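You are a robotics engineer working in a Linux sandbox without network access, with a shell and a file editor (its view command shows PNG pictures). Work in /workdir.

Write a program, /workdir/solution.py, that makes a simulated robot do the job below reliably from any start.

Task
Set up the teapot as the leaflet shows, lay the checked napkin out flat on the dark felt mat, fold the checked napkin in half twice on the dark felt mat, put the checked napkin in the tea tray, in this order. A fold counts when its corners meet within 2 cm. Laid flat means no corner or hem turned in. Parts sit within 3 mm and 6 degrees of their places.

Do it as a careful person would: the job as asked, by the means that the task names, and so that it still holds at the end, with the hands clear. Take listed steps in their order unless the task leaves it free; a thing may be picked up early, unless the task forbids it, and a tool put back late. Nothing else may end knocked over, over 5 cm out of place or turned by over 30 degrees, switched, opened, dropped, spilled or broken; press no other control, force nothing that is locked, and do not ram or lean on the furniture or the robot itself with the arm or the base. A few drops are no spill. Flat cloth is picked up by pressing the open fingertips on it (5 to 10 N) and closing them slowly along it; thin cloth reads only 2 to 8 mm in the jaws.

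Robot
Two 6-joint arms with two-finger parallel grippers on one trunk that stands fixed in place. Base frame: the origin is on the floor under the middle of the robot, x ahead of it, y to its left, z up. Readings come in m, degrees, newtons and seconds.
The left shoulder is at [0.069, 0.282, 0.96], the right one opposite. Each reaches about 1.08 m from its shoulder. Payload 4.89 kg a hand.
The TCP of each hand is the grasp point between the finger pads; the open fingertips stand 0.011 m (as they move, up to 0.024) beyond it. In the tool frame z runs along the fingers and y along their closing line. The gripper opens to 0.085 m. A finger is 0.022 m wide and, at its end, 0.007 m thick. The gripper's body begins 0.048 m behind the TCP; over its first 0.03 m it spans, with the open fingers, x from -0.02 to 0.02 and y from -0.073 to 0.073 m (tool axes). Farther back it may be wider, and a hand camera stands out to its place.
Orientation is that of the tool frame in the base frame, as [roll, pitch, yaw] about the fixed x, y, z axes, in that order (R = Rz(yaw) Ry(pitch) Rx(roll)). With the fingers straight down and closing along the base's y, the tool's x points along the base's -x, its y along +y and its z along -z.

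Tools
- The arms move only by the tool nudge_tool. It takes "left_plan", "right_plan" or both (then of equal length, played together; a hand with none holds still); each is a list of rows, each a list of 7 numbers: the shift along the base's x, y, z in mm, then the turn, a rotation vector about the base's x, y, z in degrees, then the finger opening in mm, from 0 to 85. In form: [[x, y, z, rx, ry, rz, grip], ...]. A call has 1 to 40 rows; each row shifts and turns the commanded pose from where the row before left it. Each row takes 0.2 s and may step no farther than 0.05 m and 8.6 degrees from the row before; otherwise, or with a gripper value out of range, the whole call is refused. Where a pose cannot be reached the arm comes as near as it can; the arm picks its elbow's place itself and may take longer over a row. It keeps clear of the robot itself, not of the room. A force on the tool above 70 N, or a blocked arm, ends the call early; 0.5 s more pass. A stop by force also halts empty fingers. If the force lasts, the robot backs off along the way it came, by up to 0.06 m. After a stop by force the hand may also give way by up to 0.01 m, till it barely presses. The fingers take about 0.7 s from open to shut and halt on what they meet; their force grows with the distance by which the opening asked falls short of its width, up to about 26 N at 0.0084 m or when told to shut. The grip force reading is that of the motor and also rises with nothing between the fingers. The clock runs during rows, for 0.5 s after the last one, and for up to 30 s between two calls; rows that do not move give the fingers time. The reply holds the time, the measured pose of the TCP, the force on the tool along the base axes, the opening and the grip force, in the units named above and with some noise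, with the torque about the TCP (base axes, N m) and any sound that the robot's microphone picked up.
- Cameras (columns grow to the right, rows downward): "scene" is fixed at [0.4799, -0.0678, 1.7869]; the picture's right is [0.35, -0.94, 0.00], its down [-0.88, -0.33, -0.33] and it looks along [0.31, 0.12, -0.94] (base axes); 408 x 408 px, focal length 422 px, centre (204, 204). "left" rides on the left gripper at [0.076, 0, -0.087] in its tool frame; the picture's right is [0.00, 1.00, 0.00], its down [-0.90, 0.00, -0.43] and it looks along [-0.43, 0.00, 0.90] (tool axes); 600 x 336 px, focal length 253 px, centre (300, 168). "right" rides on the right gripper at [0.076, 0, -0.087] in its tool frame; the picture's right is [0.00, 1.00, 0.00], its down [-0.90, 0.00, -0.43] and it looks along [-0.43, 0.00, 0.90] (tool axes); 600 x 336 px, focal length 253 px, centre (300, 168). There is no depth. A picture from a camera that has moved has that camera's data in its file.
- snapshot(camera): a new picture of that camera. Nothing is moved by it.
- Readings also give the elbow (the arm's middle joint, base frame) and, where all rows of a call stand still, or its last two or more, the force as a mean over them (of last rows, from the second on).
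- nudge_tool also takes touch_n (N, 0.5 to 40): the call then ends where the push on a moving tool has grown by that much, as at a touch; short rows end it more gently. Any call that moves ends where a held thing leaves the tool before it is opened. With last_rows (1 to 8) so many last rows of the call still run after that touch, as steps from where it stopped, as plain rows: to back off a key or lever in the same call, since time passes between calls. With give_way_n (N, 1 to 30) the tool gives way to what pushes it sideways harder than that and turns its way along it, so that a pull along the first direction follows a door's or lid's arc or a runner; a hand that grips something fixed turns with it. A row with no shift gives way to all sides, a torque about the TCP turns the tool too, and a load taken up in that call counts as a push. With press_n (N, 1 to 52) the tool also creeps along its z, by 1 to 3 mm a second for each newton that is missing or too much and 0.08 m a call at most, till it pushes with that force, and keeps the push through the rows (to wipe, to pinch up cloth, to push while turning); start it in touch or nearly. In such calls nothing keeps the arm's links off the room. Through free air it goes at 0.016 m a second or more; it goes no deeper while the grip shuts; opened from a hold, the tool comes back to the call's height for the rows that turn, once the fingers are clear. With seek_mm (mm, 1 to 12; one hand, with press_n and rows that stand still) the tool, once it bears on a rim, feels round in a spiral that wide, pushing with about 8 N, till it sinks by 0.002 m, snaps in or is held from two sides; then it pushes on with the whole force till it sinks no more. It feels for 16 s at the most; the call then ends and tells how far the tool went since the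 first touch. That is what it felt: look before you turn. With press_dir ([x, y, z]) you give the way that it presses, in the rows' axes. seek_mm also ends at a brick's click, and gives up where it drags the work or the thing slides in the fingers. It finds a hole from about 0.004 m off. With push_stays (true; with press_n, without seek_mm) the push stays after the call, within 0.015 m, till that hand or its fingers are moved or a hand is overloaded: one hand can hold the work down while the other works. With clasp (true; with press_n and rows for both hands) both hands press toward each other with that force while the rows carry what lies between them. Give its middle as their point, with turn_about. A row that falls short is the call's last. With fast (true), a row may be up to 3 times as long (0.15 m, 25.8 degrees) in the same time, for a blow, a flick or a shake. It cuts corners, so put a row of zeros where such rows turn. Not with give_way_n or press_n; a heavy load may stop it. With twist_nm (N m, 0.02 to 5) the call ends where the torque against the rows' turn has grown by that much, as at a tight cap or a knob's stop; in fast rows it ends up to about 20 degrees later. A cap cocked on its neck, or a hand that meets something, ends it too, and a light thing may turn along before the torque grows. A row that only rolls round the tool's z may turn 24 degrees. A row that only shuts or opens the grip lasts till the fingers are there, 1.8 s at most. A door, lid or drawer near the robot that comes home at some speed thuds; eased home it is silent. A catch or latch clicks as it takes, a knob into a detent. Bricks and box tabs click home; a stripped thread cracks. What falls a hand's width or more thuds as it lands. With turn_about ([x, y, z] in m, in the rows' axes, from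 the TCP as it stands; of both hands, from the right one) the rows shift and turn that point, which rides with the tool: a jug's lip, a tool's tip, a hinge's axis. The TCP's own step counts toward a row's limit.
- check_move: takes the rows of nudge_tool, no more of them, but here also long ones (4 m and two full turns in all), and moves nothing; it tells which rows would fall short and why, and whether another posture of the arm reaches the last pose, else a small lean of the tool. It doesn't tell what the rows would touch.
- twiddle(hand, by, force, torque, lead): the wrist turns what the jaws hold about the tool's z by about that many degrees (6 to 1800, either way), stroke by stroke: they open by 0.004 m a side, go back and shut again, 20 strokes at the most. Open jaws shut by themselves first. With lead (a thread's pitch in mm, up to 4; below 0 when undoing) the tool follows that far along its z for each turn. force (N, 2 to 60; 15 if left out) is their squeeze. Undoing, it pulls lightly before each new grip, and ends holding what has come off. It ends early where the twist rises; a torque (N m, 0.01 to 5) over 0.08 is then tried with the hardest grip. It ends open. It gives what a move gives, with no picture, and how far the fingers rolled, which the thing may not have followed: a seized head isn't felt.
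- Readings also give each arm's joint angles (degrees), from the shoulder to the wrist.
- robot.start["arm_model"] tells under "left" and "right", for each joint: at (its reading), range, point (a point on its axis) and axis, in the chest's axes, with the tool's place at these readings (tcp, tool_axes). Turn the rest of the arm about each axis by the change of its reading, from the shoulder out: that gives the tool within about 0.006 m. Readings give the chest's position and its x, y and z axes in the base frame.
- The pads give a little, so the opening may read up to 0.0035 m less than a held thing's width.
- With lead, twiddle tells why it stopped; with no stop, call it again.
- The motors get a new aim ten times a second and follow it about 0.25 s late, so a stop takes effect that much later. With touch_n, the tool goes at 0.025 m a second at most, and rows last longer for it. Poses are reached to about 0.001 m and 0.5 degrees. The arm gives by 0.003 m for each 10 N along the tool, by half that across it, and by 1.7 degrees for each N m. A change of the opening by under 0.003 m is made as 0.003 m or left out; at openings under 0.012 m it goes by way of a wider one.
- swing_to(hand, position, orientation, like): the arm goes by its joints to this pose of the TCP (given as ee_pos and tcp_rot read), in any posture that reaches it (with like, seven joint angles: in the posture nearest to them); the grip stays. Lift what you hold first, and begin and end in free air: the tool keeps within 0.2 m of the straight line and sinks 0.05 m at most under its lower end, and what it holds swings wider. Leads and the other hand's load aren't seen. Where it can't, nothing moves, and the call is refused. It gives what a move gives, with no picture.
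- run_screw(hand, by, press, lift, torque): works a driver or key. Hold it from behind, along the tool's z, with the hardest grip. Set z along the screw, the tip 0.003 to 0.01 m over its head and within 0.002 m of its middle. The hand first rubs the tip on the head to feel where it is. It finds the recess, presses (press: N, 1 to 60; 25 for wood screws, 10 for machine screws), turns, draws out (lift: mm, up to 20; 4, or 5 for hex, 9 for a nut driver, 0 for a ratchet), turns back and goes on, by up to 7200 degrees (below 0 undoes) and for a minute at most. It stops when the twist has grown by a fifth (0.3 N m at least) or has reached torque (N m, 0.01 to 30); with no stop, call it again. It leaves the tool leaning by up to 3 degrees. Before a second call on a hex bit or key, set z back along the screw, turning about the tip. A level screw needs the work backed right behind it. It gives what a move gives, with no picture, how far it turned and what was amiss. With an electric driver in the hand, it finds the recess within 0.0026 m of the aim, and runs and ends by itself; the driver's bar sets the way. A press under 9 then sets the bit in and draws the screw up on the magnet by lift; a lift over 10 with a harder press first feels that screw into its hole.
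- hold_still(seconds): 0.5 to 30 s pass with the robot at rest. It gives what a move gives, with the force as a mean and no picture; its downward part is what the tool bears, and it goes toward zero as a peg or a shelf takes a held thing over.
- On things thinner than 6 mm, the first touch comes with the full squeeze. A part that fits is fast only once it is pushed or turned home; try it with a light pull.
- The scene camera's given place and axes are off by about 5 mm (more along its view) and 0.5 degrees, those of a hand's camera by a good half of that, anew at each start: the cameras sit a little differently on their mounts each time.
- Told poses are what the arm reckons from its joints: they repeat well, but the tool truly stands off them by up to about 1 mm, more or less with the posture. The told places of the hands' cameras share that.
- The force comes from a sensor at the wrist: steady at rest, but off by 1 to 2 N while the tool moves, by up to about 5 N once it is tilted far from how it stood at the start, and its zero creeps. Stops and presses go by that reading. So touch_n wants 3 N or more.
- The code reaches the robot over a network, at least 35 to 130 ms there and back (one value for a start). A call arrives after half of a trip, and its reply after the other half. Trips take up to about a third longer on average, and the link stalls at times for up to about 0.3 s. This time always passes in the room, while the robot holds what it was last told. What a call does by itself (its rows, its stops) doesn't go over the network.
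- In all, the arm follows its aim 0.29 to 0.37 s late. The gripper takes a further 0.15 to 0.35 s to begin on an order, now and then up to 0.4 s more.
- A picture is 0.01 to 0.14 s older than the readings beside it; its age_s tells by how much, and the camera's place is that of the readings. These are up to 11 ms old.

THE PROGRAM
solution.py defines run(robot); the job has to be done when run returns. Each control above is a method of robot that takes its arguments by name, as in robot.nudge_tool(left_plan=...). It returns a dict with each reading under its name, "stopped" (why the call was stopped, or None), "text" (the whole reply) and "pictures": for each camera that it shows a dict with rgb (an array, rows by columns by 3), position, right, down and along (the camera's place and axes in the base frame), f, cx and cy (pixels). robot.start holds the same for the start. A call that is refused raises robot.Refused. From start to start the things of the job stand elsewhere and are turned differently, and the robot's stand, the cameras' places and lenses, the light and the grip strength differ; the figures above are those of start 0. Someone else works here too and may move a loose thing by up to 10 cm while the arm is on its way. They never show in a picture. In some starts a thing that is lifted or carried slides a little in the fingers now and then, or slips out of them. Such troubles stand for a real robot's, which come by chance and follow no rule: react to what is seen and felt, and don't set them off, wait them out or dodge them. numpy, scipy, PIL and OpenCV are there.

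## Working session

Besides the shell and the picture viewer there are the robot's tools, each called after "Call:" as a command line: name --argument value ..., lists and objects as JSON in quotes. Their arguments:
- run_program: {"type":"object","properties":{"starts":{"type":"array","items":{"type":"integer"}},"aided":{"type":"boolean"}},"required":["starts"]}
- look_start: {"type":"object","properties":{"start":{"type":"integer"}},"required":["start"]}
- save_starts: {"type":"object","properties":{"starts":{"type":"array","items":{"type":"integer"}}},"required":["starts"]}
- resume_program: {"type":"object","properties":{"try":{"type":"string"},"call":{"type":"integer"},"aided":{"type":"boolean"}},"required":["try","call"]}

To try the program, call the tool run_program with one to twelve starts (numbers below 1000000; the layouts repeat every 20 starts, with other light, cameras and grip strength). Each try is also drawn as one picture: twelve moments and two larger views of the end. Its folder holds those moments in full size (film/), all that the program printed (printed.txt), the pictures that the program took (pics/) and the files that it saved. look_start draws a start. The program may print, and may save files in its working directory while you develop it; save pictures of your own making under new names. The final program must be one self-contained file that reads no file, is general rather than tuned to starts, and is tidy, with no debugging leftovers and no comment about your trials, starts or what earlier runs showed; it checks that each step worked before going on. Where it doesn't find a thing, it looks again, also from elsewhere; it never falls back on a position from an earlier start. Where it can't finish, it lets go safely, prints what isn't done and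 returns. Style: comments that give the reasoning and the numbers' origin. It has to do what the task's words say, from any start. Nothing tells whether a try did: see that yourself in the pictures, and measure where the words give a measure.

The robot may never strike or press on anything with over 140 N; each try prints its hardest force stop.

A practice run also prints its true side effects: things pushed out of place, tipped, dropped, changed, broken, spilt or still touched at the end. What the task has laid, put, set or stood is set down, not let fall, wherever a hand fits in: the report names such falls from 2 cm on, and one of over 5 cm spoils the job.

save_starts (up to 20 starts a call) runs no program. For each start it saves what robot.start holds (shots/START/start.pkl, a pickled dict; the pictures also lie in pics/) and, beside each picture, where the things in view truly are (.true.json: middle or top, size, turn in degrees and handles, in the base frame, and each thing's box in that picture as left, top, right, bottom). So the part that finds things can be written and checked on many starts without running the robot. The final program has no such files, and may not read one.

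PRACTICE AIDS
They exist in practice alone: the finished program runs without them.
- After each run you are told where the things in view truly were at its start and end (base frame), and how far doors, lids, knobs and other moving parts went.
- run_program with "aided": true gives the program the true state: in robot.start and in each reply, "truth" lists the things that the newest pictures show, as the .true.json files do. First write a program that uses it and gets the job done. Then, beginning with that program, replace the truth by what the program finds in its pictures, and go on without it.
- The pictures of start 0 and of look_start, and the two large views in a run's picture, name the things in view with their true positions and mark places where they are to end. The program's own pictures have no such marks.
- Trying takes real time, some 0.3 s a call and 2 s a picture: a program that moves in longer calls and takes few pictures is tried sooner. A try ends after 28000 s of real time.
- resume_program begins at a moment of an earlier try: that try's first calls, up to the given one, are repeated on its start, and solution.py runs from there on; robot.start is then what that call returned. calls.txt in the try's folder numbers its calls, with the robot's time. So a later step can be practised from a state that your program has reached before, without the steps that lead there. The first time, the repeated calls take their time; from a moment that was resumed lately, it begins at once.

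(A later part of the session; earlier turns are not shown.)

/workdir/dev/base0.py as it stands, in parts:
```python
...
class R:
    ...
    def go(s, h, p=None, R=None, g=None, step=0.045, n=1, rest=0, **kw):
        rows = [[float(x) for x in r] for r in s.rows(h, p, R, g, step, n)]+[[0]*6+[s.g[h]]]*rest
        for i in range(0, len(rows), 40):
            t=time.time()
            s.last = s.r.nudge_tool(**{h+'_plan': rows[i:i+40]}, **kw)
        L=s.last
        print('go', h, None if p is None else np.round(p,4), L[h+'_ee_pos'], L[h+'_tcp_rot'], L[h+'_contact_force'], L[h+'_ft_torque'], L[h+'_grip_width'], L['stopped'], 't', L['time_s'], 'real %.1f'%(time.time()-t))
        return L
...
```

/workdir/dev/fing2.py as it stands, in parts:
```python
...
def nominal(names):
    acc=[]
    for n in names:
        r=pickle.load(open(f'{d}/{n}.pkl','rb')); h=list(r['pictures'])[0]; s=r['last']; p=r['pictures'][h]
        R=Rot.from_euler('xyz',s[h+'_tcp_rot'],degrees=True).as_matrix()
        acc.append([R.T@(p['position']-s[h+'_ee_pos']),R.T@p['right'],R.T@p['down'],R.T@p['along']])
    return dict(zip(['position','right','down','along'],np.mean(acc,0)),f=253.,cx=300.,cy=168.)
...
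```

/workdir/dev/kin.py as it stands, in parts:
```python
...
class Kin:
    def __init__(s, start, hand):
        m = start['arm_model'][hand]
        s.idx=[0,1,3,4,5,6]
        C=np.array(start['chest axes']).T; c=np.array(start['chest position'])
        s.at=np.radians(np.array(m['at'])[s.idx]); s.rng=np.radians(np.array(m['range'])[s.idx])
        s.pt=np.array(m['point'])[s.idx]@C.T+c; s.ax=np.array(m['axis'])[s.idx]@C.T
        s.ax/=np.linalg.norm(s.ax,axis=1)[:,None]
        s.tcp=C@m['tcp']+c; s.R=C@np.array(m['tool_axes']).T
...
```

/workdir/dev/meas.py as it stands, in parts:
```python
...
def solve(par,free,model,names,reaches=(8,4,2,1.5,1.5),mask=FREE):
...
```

View /workdir/v/a.png

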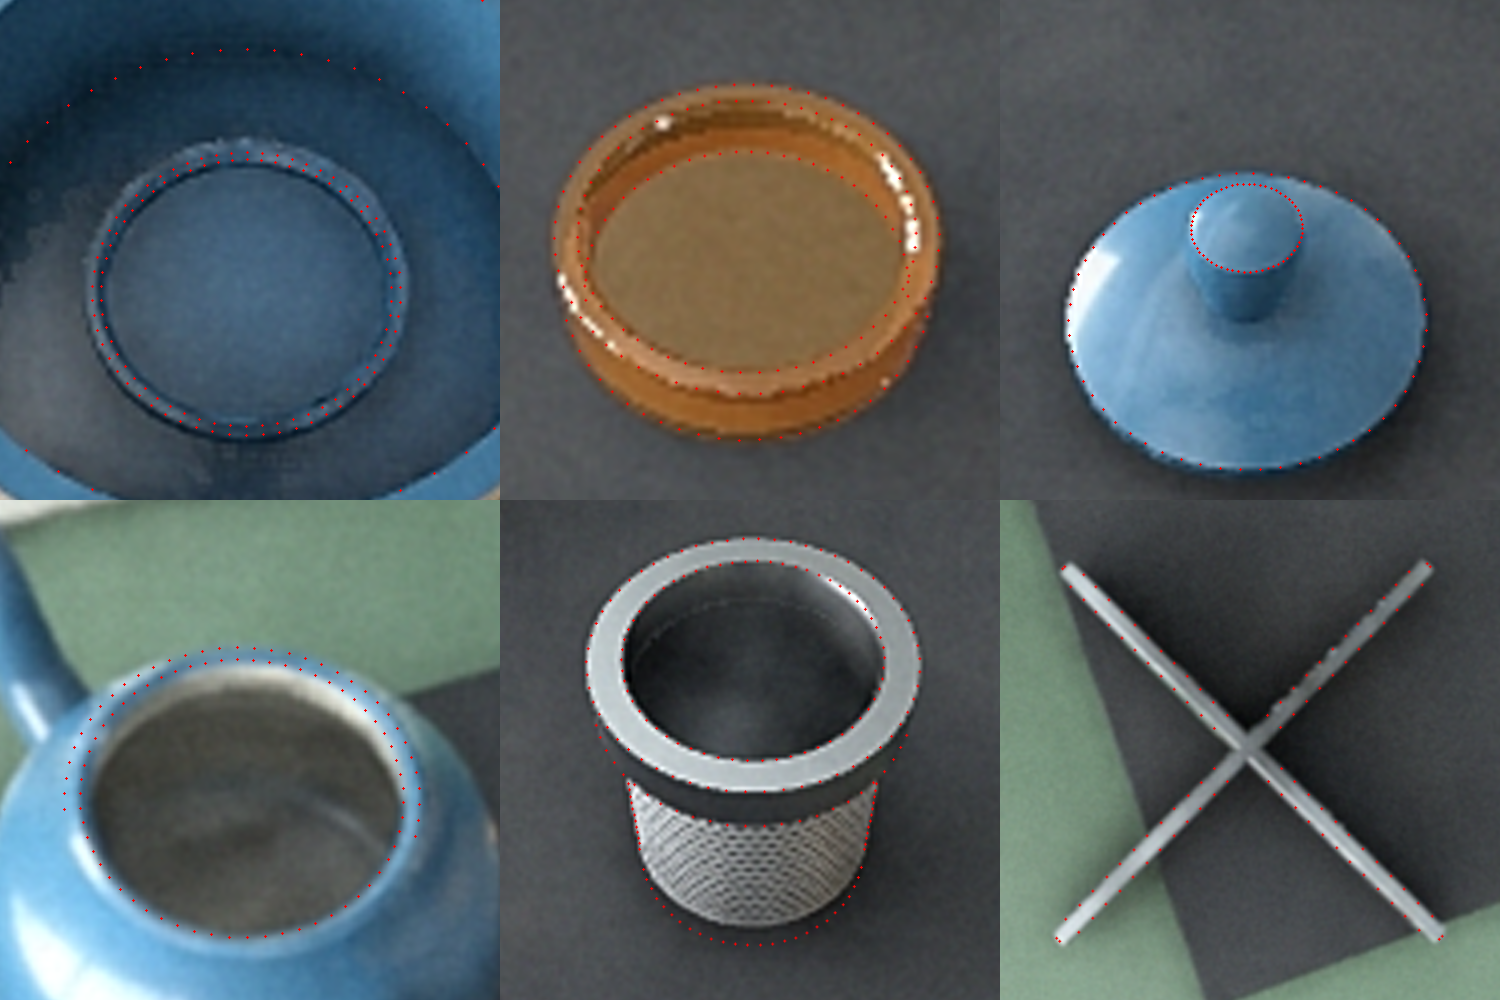

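```bash
cd /workdir/dev && cat > p1_core.py <<'EOF'
import itertools

import cv2
import numpy as np
from scipy import ndimage
from scipy.spatial.transform import Rotation

MM = 0.001
UP = np.array([0.0, 0.0, 1.0])
ROW_S = 0.2                  # duration of one row of nudge_tool
OPEN = 85.0                  # widest opening, mm


class Stuck(Exception):
    """A step that could not be done; the message says which."""


# ---------------------------------------------------------------- geometry

def unit(v):
    v = np.asarray(v, float)
    return v / (np.linalg.norm(v, axis=-1, keepdims=True) + 1e-12)


def wrap(degrees, period=360.0):
    return (degrees + period / 2) % period - period / 2


def heading(v):
    return np.degrees(np.arctan2(v[1], v[0]))


def toward(degrees):
    return np.array([np.cos(np.radians(degrees)), np.sin(np.radians(degrees)), 0.0])


def at(xy, z):
    return np.array([xy[0], xy[1], z], float)


def apart(a, b):
    """Distance as seen from above."""
    return float(np.hypot(a[0] - b[0], a[1] - b[1]))


def turned(degrees):
    return Rotation.from_rotvec(np.asarray(degrees, float), degrees=True).as_matrix()


def turn_of(R):
    return Rotation.from_matrix(R).as_rotvec(degrees=True)


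class Pose:
    """A rigid frame: origin p and axes R (columns)."""

    def __init__(self, p, R=None):
        self.p = np.array(p, float)
        self.R = np.eye(3) if R is None else R

    def __matmul__(self, other):
        return Pose(self.out(other.p), self.R @ other.R)

    def inverse(self):
        return Pose(-self.p @ self.R, self.R.T)

    def out(self, points):
        return np.asarray(points) @ self.R.T + self.p

    def into(self, points):
        return (np.asarray(points) - self.p) @ self.R

    def moved(self, shift):
        return Pose(self.p + shift, self.R)

    def raised(self, height):
        return self.moved(height * UP)

    @property
    def yaw(self):
        return heading(self.R[:, 0])

    @property
    def tilt(self):
        return np.degrees(np.arccos(np.clip(self.R[2, 2], -1, 1)))


def upright(p, yaw=0.0):
    return Pose(p, turned(yaw * UP))


FINGERS_DOWN = np.diag([-1.0, 1.0, -1.0])


def tool(p, yaw=0.0, lean=0.0, side=0.0):
    """Tool pose whose camera faces `yaw` and whose fingertips swing `lean` degrees that way.

    Leaning keeps the pads upright; `side` swings the fingertips to the left of `yaw`.
    """
    return Pose(p, turned(yaw * UP) @ turned([0, -lean, 0]) @ turned([side, 0, 0]) @ FINGERS_DOWN)


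def yaw_and_swing(pose):
    """Splits a tool's orientation into a roll about the vertical and a swing away from it."""
    x, y, z, w = Rotation.from_matrix(pose.R @ FINGERS_DOWN).as_quat()
    yaw = wrap(2 * np.degrees(np.arctan2(z, w)))
    return yaw, turn_of(pose.R @ FINGERS_DOWN @ turned(-yaw * UP))


def between(a, b, shares):
    """Tool poses from a to b. The roll never passes 180 degrees, where the wrist has its stop."""
    (yaw_a, swing_a), (yaw_b, swing_b) = yaw_and_swing(a), yaw_and_swing(b)
    return [Pose(a.p + s * (b.p - a.p), turned(swing_a + s * (swing_b - swing_a))
                 @ turned((yaw_a + s * (yaw_b - yaw_a)) * UP) @ FINGERS_DOWN) for s in shares]


def swept_angle(a, b):
    (yaw_a, swing_a), (yaw_b, swing_b) = yaw_and_swing(a), yaw_and_swing(b)
    return np.hypot(yaw_b - yaw_a, np.linalg.norm(swing_b - swing_a))


def tip_reach(opening):
    """How far the fingertips stand beyond the TCP: they ride on 57 mm parallel links,
    which gives the stated 11 mm when open and 24 mm when nearly shut."""
    sideways = 37.6 - (OPEN - opening) / 2
    return min(np.sqrt(57.15 ** 2 - sideways ** 2) - 32.5, 24.0) * MM


def tips_at(point, opening, yaw=0.0, lean=0.0, side=0.0):
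    """Tool pose that has the middle between the fingertips at `point`."""
    pose = tool(point, yaw, lean, side)
    return pose.moved(-tip_reach(opening) * pose.R[:, 2])


# The gripper as boxes in the tool frame: (half x, inner y, outer y, from, to), in mm, with y
# counted from the pad's face and the last two from the fingertip back. Measured in the hand
# camera's pictures: pad, its backing, inner link, outer link.
FINGER_BOXES = np.array([(11, 0, 7, 0, 38), (8, 0, 13, 8, 40), (20, -4, 16, 36, 70), (18, 0, 33, 42, 75)]) * MM
BODY_BOXES = np.array([((-20, -40, -80), (20, 40, -48)),        # knuckles, as stated
                       ((-42, -45, -200), (42, 45, -78)),       # housing and wrist
                       ((55, -24, -125), (105, 24, -72))]) * MM  # camera, with a margin


def gripper_boxes(opening):
    half, tip = opening * MM / 2, tip_reach(opening)
    boxes = []
    for x, inner, outer, start, end in FINGER_BOXES:
        boxes.append([(-x, half + inner, tip - end), (x, half + outer, tip - start)])
        boxes.append([(-x, -half - outer, tip - end), (x, -half - inner, tip - start)])
    return np.concatenate([boxes, BODY_BOXES])


def gripper_points(opening):
    """Points all over the gripper, for clearance checks."""
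    grid = np.array(list(itertools.product((0, 0.5, 1), repeat=3)))
    return np.concatenate([low + grid * (high - low) for low, high in gripper_boxes(opening)])


# ---------------------------------------------------------------- pictures

# The hand camera in the tool frame; columns: right, down, along.
CAMERA = Pose([0.07645, 0.0, -0.087], np.array([[0, 1, 0], [-0.90259, 0, -0.4305], [-0.4305, 0, 0.90259]]).T)


def told_pose(picture):
    u, _, vt = np.linalg.svd(np.array([picture["right"], picture["down"], picture["along"]], float).T)
    return Pose(picture["position"], u @ vt)


class View:
    """A picture with the pose of its camera and, for a hand's camera, of the gripper in it."""

    def __init__(self, picture, camera, gripper=None, opening=OPEN):
        self.rgb = np.asarray(picture["rgb"])
        self.smooth = cv2.GaussianBlur(self.rgb.astype(np.float32), (0, 0), 0.7)
        self.camera, self.gripper, self.opening = camera, gripper, opening
        self.f = picture["f"]
        self.centre = np.array([picture["cx"], picture["cy"]]) - 0.5
        self.size = np.array(self.rgb.shape[1::-1])
        self.cache = {}

    def pixel(self, points):
        q = self.camera.into(points)
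        return q[..., :2] / np.maximum(q[..., 2:], 1e-3) * self.f + self.centre

    def ray(self, pixels):
        flat = (np.asarray(pixels, float) - self.centre) / self.f
        return unit(np.concatenate([flat, np.ones_like(flat[..., :1])], -1) @ self.camera.R.T)

    def on_level(self, pixels, z):
        ray = self.ray(pixels)
        return self.camera.p + ray * (z - self.camera.p[2]) / np.minimum(ray[..., 2:], -1e-3)

    def sample(self, image, pixels):
        """Values of `image` between its pixels; `pixels` has the shape (m, n, 2)."""
        pixels = np.clip(pixels, -9, 9999).astype(np.float32)
        return cv2.remap(image, pixels[..., 0], pixels[..., 1], cv2.INTER_LINEAR, borderMode=cv2.BORDER_REPLICATE)

    def shows(self, points):
        """Which points lie in the picture and not behind the hand's own fingers."""
        pixels = self.pixel(points)
        shown = np.all((pixels > 2) & (pixels < self.size - 3), axis=-1)
        if self.gripper is not None:
            eye = self.gripper.into(self.camera.p)
            way = self.gripper.into(points) - eye + 1e-9
            for low, high in gripper_boxes(self.opening)[:-2]:
                a, b = (low - 0.7 * MM - eye) / way, (high + 0.7 * MM - eye) / way
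                enters, leaves = np.minimum(a, b).max(-1), np.maximum(a, b).min(-1)
                shown &= (enters > leaves) | (enters > 1)
        return shown

    def normals(self, points, tangents):
        pixels = self.pixel(points)
        along = unit(self.pixel(points + 0.1 * MM * tangents) - pixels)
        return pixels, np.stack([-along[..., 1], along[..., 0]], -1)

    def edges_near(self, points, tangents, reach):
        """For each model edge point the colour edge nearest across it, within `reach` pixels."""
        pixels, normals = self.normals(points, tangents)
        along = normals[:, ::-1] * [1, -1]
        steps = np.arange(-reach - 1, reach + 1.01, 0.5)
        line = pixels[:, None] + steps[:, None] * normals[:, None]
        colours = sum(self.sample(self.smooth, line + s * along[:, None]) for s in (-1.5, 0, 1.5)) / 3
        slope = np.linalg.norm(colours[:, 2:] - colours[:, :-2], axis=2)
        inner, steps = slope[:, 1:-1], steps[2:-2]
        peaks = inner * (inner >= slope[:, 2:]) * (inner >= slope[:, :-2])
        # The root keeps a strong edge nearby from drowning a weaker one in the right place.
        best = (np.sqrt(peaks) * np.exp(-0.5 * (steps / reach) ** 2)).argmax(1)
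        rows = np.arange(len(best))
        a, b, c = (slope[rows, best + k] for k in range(3))
        offset = steps[best] + np.clip(0.25 * (a - c) / np.minimum(a - 2 * b + c, -1e-6), -0.5, 0.5)
        return pixels + offset[:, None] * normals, normals, peaks[rows, best] > 5.0  # grain stays under 5

    def edge_strength(self, pixels, normals, blur):
        """0 to 1: how clearly an edge runs across `normals` at `pixels`, give or take `blur` pixels."""
        if blur not in self.cache:
            gx, gy = (cv2.Sobel(self.smooth, cv2.CV_32F, *d, scale=1 / 8) for d in ((1, 0), (0, 1)))
            tensor = np.dstack([(gx * gx).sum(2), 2 * (gx * gy).sum(2), (gy * gy).sum(2)])
            tensor /= tensor[..., :1] + tensor[..., 2:] + 10.0 ** 2  # 10 levels a pixel count half
            self.cache[blur] = cv2.GaussianBlur(tensor, (0, 0), blur)
        tensor = self.sample(self.cache[blur], pixels)
        nx, ny = normals[..., 0], normals[..., 1]
        lead = (tensor[..., 0] - tensor[..., 2]) * (nx * nx - ny * ny) + 2 * tensor[..., 1] * nx * ny
        return np.maximum(lead, 0)


def segments(ends, count):
    """Points and tangents spread over straight edges given by their ends."""
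    a, b = ends[:, None, 0], ends[:, None, 1]
    points = a + (np.arange(count)[:, None] + 0.5) / count * (b - a)
    return points.reshape(-1, 3), np.repeat(unit(b - a)[:, 0], count, axis=0)


def fit_pose(view, outline, pose, spread, reaches=(4, 2.5, 1.5, 1.5), start=None):
    """Moves a model until its edges lie on the picture's.

    outline(pose) gives the visible edge points and tangents in the model's frame. `spread`
    says how far the pose may be off (3 shifts in mm, 3 turns in degrees; 0 pins it).
    Returns the pose and the share of the edge that was found within a pixel.
    """
    spread = np.asarray(spread, float) * [MM, MM, MM, 1, 1, 1]
    free = np.flatnonzero(spread)

    def posed(x):
        change = np.zeros(6)
        change[free] = x * spread[free]
        return Pose(pose.p + change[:3], turned(change[3:]) @ pose.R)

    x, share = np.zeros(len(free)), 0.0
    if start is not None:
        x = np.r_[start.p - pose.p, turn_of(start.R @ pose.R.T)][free] / spread[free]
    for reach in reaches:
        now = posed(x)
        points, tangents = outline(now)
        if len(points) < 12:
            return now, 0.0
        edges, normals, found = view.edges_near(now.out(points), tangents @ now.R.T, reach)

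        def gaps(x):
            return ((view.pixel(posed(x).out(points)) - edges) * normals).sum(1)

        gap = gaps(x)
        slope = np.stack([(gaps(x + 0.01 * e) - gap) / 0.01 for e in np.eye(len(x))], 1)
        step = np.zeros(len(x))
        for _ in range(6):
            # Neighbouring points err alike, so each counts as if it were 1.5 pixels off.
            weight = found / (1 + ((gap + slope @ step) / (reach / 3)) ** 2) / 1.5 ** 2
            step = -np.linalg.solve(slope.T @ (slope * weight[:, None]) + np.eye(len(x)), slope.T @ (weight * gap) + x)
        x = x + step
        share = np.mean(found & (np.abs(gap + slope @ step) < 1.0))
    return posed(x), share


# Edges of the open right-hand finger in the tool frame (mm), measured with a camera that
# had been calibrated from many viewpoints. The other finger is their mirror image.
FINGER_EDGES = np.array([
    [(11.5, 48.9, -25), (11.5, 48.9, 3)], [(11.3, 44.0, -25), (11.3, 44.0, 3)],
    [(-10.8, 42.65, -25), (-10.8, 42.65, 5)], [(5, 42.2, 9.5), (-6, 42.2, 9.5)],
    [(11, 48.2, -26.7), (11, 44.6, -26.7)], [(11.2, 48.0, 7.2), (11.2, 44.0, 7.2)],
    [(17.5, 66.7, -54), (17.5, 67.9, -44.6)], [(6.4, 66.1, -32.4), (6.4, 61, -30.6)],
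    [(7.9, 55.4, -22), (7.9, 55.4, -12)]]) * MM


def camera_on_tool(pictures):
    """Where a hand's camera truly sits, from the open fingers in its pictures.

    The told mount is some 3 mm off, and the parts fit with 1 mm to spare. The mean of
    several pictures keeps the fingers sharp and washes the background out.
    """
    mean = dict(pictures[0], rgb=np.mean([p["rgb"] for p in pictures], axis=0))
    view = View(mean, Pose(np.zeros(3)))
    points, tangents = segments(np.concatenate([FINGER_EDGES, FINGER_EDGES * [1, -1, 1]]), 10)
    told = CAMERA.inverse()
    shifts = np.array(list(itertools.product(np.arange(-8, 8.1, 0.7), repeat=3))) * MM
    pixels, normals = view.normals(told.out(points) + shifts[:, None], tangents @ told.R.T)
    rough = told.moved(shifts[view.edge_strength(pixels, normals, 1.0).mean(1).argmax()])
    pose, share = fit_pose(view, lambda _: (points, tangents), rough, (3, 3, 3, 0.4, 0.4, 0.4), (2.5, 2, 1.5, 1.5))
    return pose.inverse(), share


# ---------------------------------------------------------------- the arms

class Hand:
    """One arm: its readings, what it can reach, its moves and its camera."""

    def __init__(self, rig, name):
        self.rig, self.name = rig, name
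        self.side = 1 if name == "left" else -1
        self.grip = OPEN
        self.mount = CAMERA
        start = rig.reading
        # The camera's told place and the tool's differ by a steady fraction of a millimetre.
        # Everything is measured through the camera, so its version is the one to go by.
        self.bias = (told_pose(start["pictures"][name]) @ CAMERA.inverse()).p - start[name + "_ee_pos"]
        model = start["arm_model"][name]
        point, axis = np.array(model["point"]), np.array(model["axis"])

        def span(a, b):
            return np.linalg.norm(np.cross(point[b] - point[a], axis[1]))

        self.base = point[0] + start["chest position"]
        self.upper, self.fore, self.wrist = span(1, 3), span(3, 4), abs((point[6] - point[5]) @ axis[5])
        self.inset = abs((point[5] - point[0]) @ axis[1])
        self.length = abs((model["tcp"] - point[5]) @ axis[6])

    @property
    def pose(self):
        reading = self.rig.reading
        return Pose(reading[self.name + "_ee_pos"] + self.bias,
                    Rotation.from_euler("xyz", reading[self.name + "_tcp_rot"], degrees=True).as_matrix())

    @property
    def opening(self):
        return self.rig.reading[self.name + "_grip_width"] / MM

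    @property
    def force(self):
        return np.array(self.rig.reading[self.name + "_contact_force"])

    def slack(self, pose):
        """By how much the arm could stretch further at this pose; below 0 it is out of reach."""
        fingers = pose.R[:, 2]
        wrist = pose.p - self.length * fingers - self.base
        azimuth = heading(wrist) + self.side * np.degrees(np.arcsin(self.inset / max(apart(wrist, (0, 0)), 0.2)))
        across = toward(azimuth + 90)
        stretch = np.linalg.norm(wrist - (wrist @ across) * across - self.wrist * unit(np.cross(fingers, across)))
        if abs(yaw_and_swing(pose)[0] - azimuth) > 160:  # the last joint stops at 175 degrees
            return -1.0
        return self.upper + self.fore - stretch

    def reaches(self, *poses, spare=4 * MM):
        return all(self.slack(pose) > spare for pose in poses)

    def go(self, *poses, **how):
        return self.rig.go({self: poses}, **how)

    def settle(self, pose, within=0.3 * MM):
        """A move ends up to 1 mm off; short moves after it take that out."""
        for _ in range(3):
            if np.linalg.norm(self.pose.p - pose.p) < within and swept_angle(self.pose, pose) < 0.3:
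                break
            self.go(pose, speed=0.02, rest=1)

    def set_grip(self, opening):
        self.rig.set_grips({self: opening})

    def picture(self):
        return self.rig.robot.snapshot(camera=self.name)["pictures"][self.name]

    def view(self, picture=None):
        picture = picture or self.picture()
        gripper = told_pose(picture) @ CAMERA.inverse()
        return View(picture, gripper @ self.mount, gripper, self.opening)


class Rig:
    """The robot: turns lists of tool poses into rows and keeps the newest readings."""

    def __init__(self, robot):
        self.robot, self.reading = robot, robot.start
        self.left, self.right = self.hands = Hand(self, "left"), Hand(self, "right")

    def nudge(self, plans, **options):
        """Plays rows, 40 to a call. Returns why the robot stopped early, or None."""
        for first in range(0, len(next(iter(plans.values()))), 40):
            rows = {hand.name + "_plan": np.asarray(plan, float)[first:first + 40].tolist()
                    for hand, plan in plans.items()}
            self.reading = self.robot.nudge_tool(**rows, **options)
            if self.reading["stopped"]:
                return self.reading["stopped"]
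        return None

    def go(self, paths, speed=0.2, spin=35.0, rest=0, **options):
        """Takes each hand through its poses, all in step. speed: m/s, spin: degrees/s."""
        plans = {hand: [] for hand in paths}
        now = {hand: hand.pose for hand in paths}
        for goals in zip(*paths.values()):
            legs = list(zip(paths, goals))
            seconds = max(max(np.linalg.norm(goal.p - now[hand].p) / speed, swept_angle(now[hand], goal) / spin)
                          for hand, goal in legs)
            count = max(1, int(np.ceil(seconds / ROW_S)))
            for hand, goal in legs:
                for pose in between(now[hand], goal, np.arange(1, count + 1) / count):
                    plans[hand].append([*(pose.p - now[hand].p) / MM, *turn_of(pose.R @ now[hand].R.T), hand.grip])
                    now[hand] = pose
        for hand in paths:
            plans[hand] += [[0] * 6 + [hand.grip]] * rest
        return self.nudge(plans, **options)

    def set_grips(self, openings):
        for hand, opening in openings.items():
            hand.grip = float(np.clip(opening, 0, OPEN))
        return self.nudge({hand: [[0] * 6 + [hand.grip]] * 2 for hand in openings})

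    def scene(self):
        picture = self.robot.snapshot(camera="scene")["pictures"]["scene"]
        return View(picture, told_pose(picture))
EOF
cat > t1.py <<'EOF'
from p1_core import *
import pickle, json, time
np.set_printoptions(suppress=True,precision=2,linewidth=170)
class RB: pass
def load(d,names): return [list(pickle.load(open(f'{d}/{n}.pkl','rb'))['pictures'].values())[0] for n in names]
def show(m,s): 
    e=CAMERA.inverse()@m; return np.r_[e.p*1000,np.radians(turn_of(e.R))*1000,s]
d='../runs/004_start0'
print('ref R',[0.23,0.92,-4.46,3.08,2.42,-5.07])
for n in (['w0'],['i1'],['g1'],['w0','i1','g1'],['w5','l1','t1']): print(n,show(*camera_on_tool(load(d,n))))
print('ref L',[3.2,1.3,2.7,-5.65,-1.0,-1.0])
for n in (['p0'],['c0'],['s1'],['p0','c1','s0'],['p1','c2','s2']): print(n,show(*camera_on_tool(load(d,n))))
for i in range(20):
    s=pickle.load(open(f'../shots/{i}/start.pkl','rb'))
    print(i,*[show(*camera_on_tool([s['pictures'][h]])) for h in ('left','right')])
rb=RB(); rb.start=s; rig=Rig(rb); h=rig.right
print(h.base,h.upper,h.fore,h.wrist,h.inset,h.length,h.bias)
print(h.slack(tool((0.96,-0.2599,0.8635))),rig.left.slack(tool((0.9238,0.143,0.9044),-19.2)),rig.left.slack(tool((1.0286,0.0105,0.9291),0,45)))
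EOF
time python3 t1.py
```

```text
ref R [0.23, 0.92, -4.46, 3.08, 2.42, -5.07]
['w0'] [ 0.5   0.93 -4.46  4.06 -0.19 -3.75  0.96]
['i1'] [ 0.5   0.91 -4.47  4.   -0.14 -3.8   0.91]
['g1'] [ 0.82  0.95 -4.44  4.38 -2.13 -2.47  0.97]
['w0', 'i1', 'g1'] [ 0.68  0.86 -4.42  3.23 -1.3  -3.03  0.94]
['w5', 'l1', 't1'] [ 0.6   0.93 -4.45  4.25 -0.79 -3.47  0.97]
ref L [3.2, 1.3, 2.7, -5.65, -1.0, -1.0]
['p0'] [ 2.95  1.79  2.61 -3.74 -0.1  -1.27  0.85]
['c0'] [ 3.    1.85  2.67 -3.84 -0.18 -0.62  0.87]
['s1'] [ 3.07  1.87  2.61 -2.47 -0.61 -0.97  0.87]
['p0', 'c1', 's0'] [ 2.96  1.72  2.65 -4.48 -0.11 -1.49  0.89]
['p1', 'c2', 's2'] [ 3.09  1.95  2.61 -1.5  -1.04 -1.24  0.92]
0 [ 3.03  1.8   2.65 -3.71 -0.78 -1.26  0.84] [ 0.56  0.95 -4.47  4.31 -0.38 -3.36  0.98]
1 [ 0.5  -0.84  3.58  1.5   2.29 -0.45  0.91] [-0.14 -1.79 -5.62  3.09  0.19  3.64  0.99]
2 [-0.35 -1.36 -0.62  1.43 -3.27 -3.04  0.87] [ 2.21  2.09  6.17 -0.18  0.84  3.2   0.85]
3 [ 1.78  0.77 -1.83  0.29  0.91  2.38  0.92] [ 1.5   1.28 -1.49 -2.8   0.05  1.08  0.98]
4 [ 0.38 -1.87  6.28  2.02 -0.24  2.53  0.86] [-3.69  1.97 -3.48  1.97  0.79  0.44  0.95]
5 [-0.66 -0.45  4.63 -2.75  0.75 -0.03  0.89] [-5.09  1.3   3.89  1.35 -2.44 -1.62  0.92]
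6 [ 1.68 -0.47  2.87 -1.04 -0.39  0.    0.92] [ 2.2   0.13 -0.35 -0.7  -1.06 -3.52  0.93]
7 [ 0.11 -1.32  1.86 -5.92  1.67 -0.65  0.94] [ 1.24 -0.65  5.53 -4.17 -2.98 -3.72  0.88]
8 [-1.08  1.96 -5.14  2.63  1.79  2.16  0.97] [ 1.98  0.34 -1.21 -2.08  1.35 -2.14  0.96]
9 [-2.26  0.92 -0.27  0.84  0.9   0.98  0.91] [-0.63 -1.36 -0.65  1.93  0.02  0.45  0.92]
10 [ 2.33 -1.74  3.34 -2.98 -1.34 -4.68  0.88] [ 0.53  0.47  0.46 -2.16 -4.54 -4.82  0.96]
11 [-0.18 -1.68  3.   -3.29  0.74  1.38  0.92] [ 2.23 -0.97  4.12 -2.66  1.32  1.73  0.91]
12 [-1.15 -0.92  0.8  -0.18  1.38 -1.19  0.93] [-3.04  0.55  0.03  1.36 -0.11  0.08  0.91]
13 [ 3.2  -1.09  3.28  1.32  0.98  1.45  0.87] [ 1.51 -2.63 -1.09 -0.05  0.53 -2.03  0.93]
14 [ 0.37 -0.73 -0.16 -1.65  0.33 -0.24  0.88] [-0.17  0.47  4.38 -1.22 -1.21  1.48  0.89]
15 [ 1.24 -0.52 -0.25 -0.57  0.27  1.61  0.96] [-1.06 -0.97  5.79 -3.81 -4.25 -4.5   0.89]
16 [-0.15  1.91  4.46 -1.95 -0.61  3.22  0.84] [-0.84 -0.53  6.04 -0.47 -1.83  3.04  0.82]
17 [ 2.87 -1.05  3.9   4.19 -1.1  -3.38  0.89] [-0.38 -0.99  5.78 -1.39 -0.04  1.55  0.88]
18 [ 1.19 -3.53  4.56  1.45  0.84 -2.04  0.89] [ 3.57  1.81  7.83 -1.31 -4.34 -5.93  0.89]
19 [-2.61  2.24 -0.47 -3.15 -0.27 -0.22  0.93] [-0.7   0.79 -0.03 -2.38 -0.19 -0.43  0.97]
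[ 0.06 -0.42  0.96] 0.425018841849217 0.39195251597748637 0.09998776999999999 0.13396641999999997 0.24202948000000002 [ 0. -0.  0.]
-0.00024530832724922735 -0.0015265399525193901 0.00019777387851438455
real	0m37.129s
user	0m31.710s
sys	0m6.340s
```

```bash
cd /workdir/dev && sed -i 's/shifts = np.array(list(itertools.product(np.arange(-8, 8.1, 0.7), repeat=3))) \* MM/across, along = np.arange(-8, 8.1, 0.8), np.arange(-13, 13.1, 1.0)\n    shifts = np.array(list(itertools.product(across, across, along))) * MM/' p1_core.py && cat > tl.py <<'EOF'
import pickle, json, numpy as np
np.set_printoptions(suppress=True,precision=2,linewidth=190)
def start(i): return pickle.load(open(f'/workdir/shots/{i}/start.pkl','rb'))
def truth(i):
    seen={}
    for c in ['scene','left','right']:
        for t in json.load(open(f'/workdir/shots/{i}/pics/000_{c}.true.json'))['things']:
            seen.setdefault(t['name']+('_top' if 'top' in t else ''),t)
    return seen
class RB:
    def __init__(s,st): s.start=st
EOF
cat > t2.py <<'EOF'
from p1_core import *
from tl import *
out={}
th=np.linspace(0,6.28,24)
def ring(c,r,z): return np.c_[c[0]+r*np.cos(th),c[1]+r*np.sin(th),z+0*th]
for i in range(20):
    s=start(i);T=truth(i); rig=Rig(RB(s))
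    m=np.array(T['dark felt mat_top']['top'])
    for cam in ('scene','left','right'):
        p=s['pictures'][cam]; v=View(p,told_pose(p)) if cam=='scene' else getattr(rig,cam).view(p)
        R={'mat':np.vstack([ring(m,r,.743) for r in (.05,.1,.16)]),'table':np.array([(x,m[1]+y,.74) for x in np.linspace(.63,1,9) for y in (-.5,-.48,.2,.55)]),
           'tray':ring(m+[0,-.33,0],.06,.746),'glass':ring(T['tealight glass']['centre'],.02,.756),'glassin':ring(T['tealight glass']['centre'],.008,.75),'light':ring(T['tealight']['centre'],.008,.759),'lid':ring(T['teapot lid']['centre'],.017,.757),
           'pot':ring(T['teapot']['centre'],.04,.80),'potin':ring(T['teapot']['centre'],.012,.819),'inf':ring(T['tea infuser']['centre'],.024,.803),'napkin':np.vstack([ring(T['checked napkin']['centre'],r,.77) for r in (.01,.025,.04)])}
        for k,P in R.items():
            ok=v.shows(P)
            if ok.mean()>0.7 or (k in('mat','table') and ok.mean()>0.3):
                c=np.median(v.sample(v.smooth,v.pixel(P[ok])[None])[0],0)
                if k=='mat': mat=c
                out.setdefault(k,[]).append(np.r_[c[1],np.log(c[0]/c[1]),np.log(c[2]/c[1]),c[1]/mat[1],np.log(c[0]/c[1])-np.log(mat[0]/mat[1]),np.log(c[2]/c[1])-np.log(mat[2]/mat[1])])
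for k,a in out.items():
    a=np.array(a); print(k,len(a),*[np.percentile(a[:,j],[0,5,50,95,100]).round(2) for j in (0,1,2)]); print('      rel',*[np.percentile(a[:,j],[0,5,50,95,100]).round(2) for j in (3,4,5)])
EOF
python3 t2.py
```

```text
mat 60 [56.97 60.79 72.39 86.65 91.49] [-0.2  -0.1  -0.05 -0.01  0.  ] [-0.01  0.01  0.04  0.08  0.14]
      rel [1. 1. 1. 1. 1.] [0. 0. 0. 0. 0.] [0. 0. 0. 0. 0.]
table 58 [ 90.29 101.4  134.23 164.71 167.09] [-0.37 -0.25 -0.2  -0.15 -0.04] [-0.19 -0.18 -0.15 -0.1  -0.03]
      rel [1.43 1.48 1.73 2.17 2.27] [-0.18 -0.18 -0.15 -0.11 -0.01] [-0.22 -0.21 -0.2  -0.17 -0.06]
tray 38 [132.42 138.7  165.52 196.59 201.64] [0.02 0.13 0.16 0.19 0.23] [-0.35 -0.33 -0.3  -0.27 -0.2 ]
      rel [2.1  2.12 2.27 2.44 2.57] [0.18 0.19 0.21 0.23 0.24] [-0.37 -0.37 -0.35 -0.32 -0.31]
glass 53 [ 67.57  71.52  90.02 109.15 115.65] [-0.01  0.09  0.3   0.41  0.44] [-0.74 -0.67 -0.39 -0.13 -0.05]
      rel [1.03 1.09 1.24 1.43 1.63] [0.02 0.12 0.34 0.46 0.48] [-0.79 -0.71 -0.44 -0.17 -0.1 ]
glassin 53 [ 55.2   69.9   86.95 115.22 125.79] [-0.06  0.14  0.24  0.29  0.39] [-0.72 -0.59 -0.45 -0.21  0.07]
      rel [0.92 1.04 1.21 1.58 1.66] [0.01 0.2  0.3  0.34 0.42] [-0.74 -0.63 -0.49 -0.26  0.  ]
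light 54 [120.44 193.23 231.04 254.5  254.82] [-0.14 -0.05  0.    0.03  0.05] [-0.16 -0.09 -0.06 -0.    0.01]
      rel [1.69 2.81 3.15 3.37 3.56] [-0.1   0.02  0.05  0.07  0.09] [-0.19 -0.13 -0.1  -0.05 -0.04]
lid 54 [ 78.87  91.16 117.66 141.52 148.5 ] [-0.57 -0.52 -0.41 -0.27 -0.21] [-0.06  0.15  0.22  0.27  0.31]
      rel [1.3  1.36 1.6  1.78 1.88] [-0.48 -0.46 -0.36 -0.22 -0.16] [-0.1   0.12  0.18  0.21  0.22]
pot 23 [ 76.31  78.23 114.71 146.03 146.19] [-0.44 -0.38 -0.26 -0.15 -0.1 ] [-0.1  -0.04  0.14  0.23  0.23]
      rel [1.18 1.21 1.57 1.99 2.02] [-0.32 -0.28 -0.22 -0.11 -0.07] [-0.13 -0.12  0.09  0.17  0.18]
potin 24 [ 50.09  61.48  79.1  112.72 114.62] [-0.18 -0.16 -0.02  0.03  0.04] [-0.13 -0.11 -0.03  0.06  0.09]
      rel [0.76 0.82 1.24 1.52 1.61] [-0.12 -0.06  0.03  0.07  0.07] [-0.16 -0.15 -0.07  0.02  0.05]
inf 43 [ 57.34  59.09  97.6  165.4  233.1 ] [-0.22 -0.15 -0.05 -0.02  0.05] [-0.14 -0.09  0.02  0.08  0.13]
      rel [0.82 0.88 1.3  2.34 3.02] [-0.08 -0.06 -0.    0.03  0.07] [-0.15 -0.11 -0.03  0.01  0.03]
napkin 43 [ 93.35  98.17 136.03 174.79 201.32] [-0.08  0.03  0.12  0.18  0.21] [-0.14 -0.13 -0.1  -0.06  0.  ]
      rel [1.23 1.38 1.83 2.37 2.92] [-0.05  0.12  0.17  0.25  0.26] [-0.17 -0.17 -0.14 -0.12 -0.1 ]
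```

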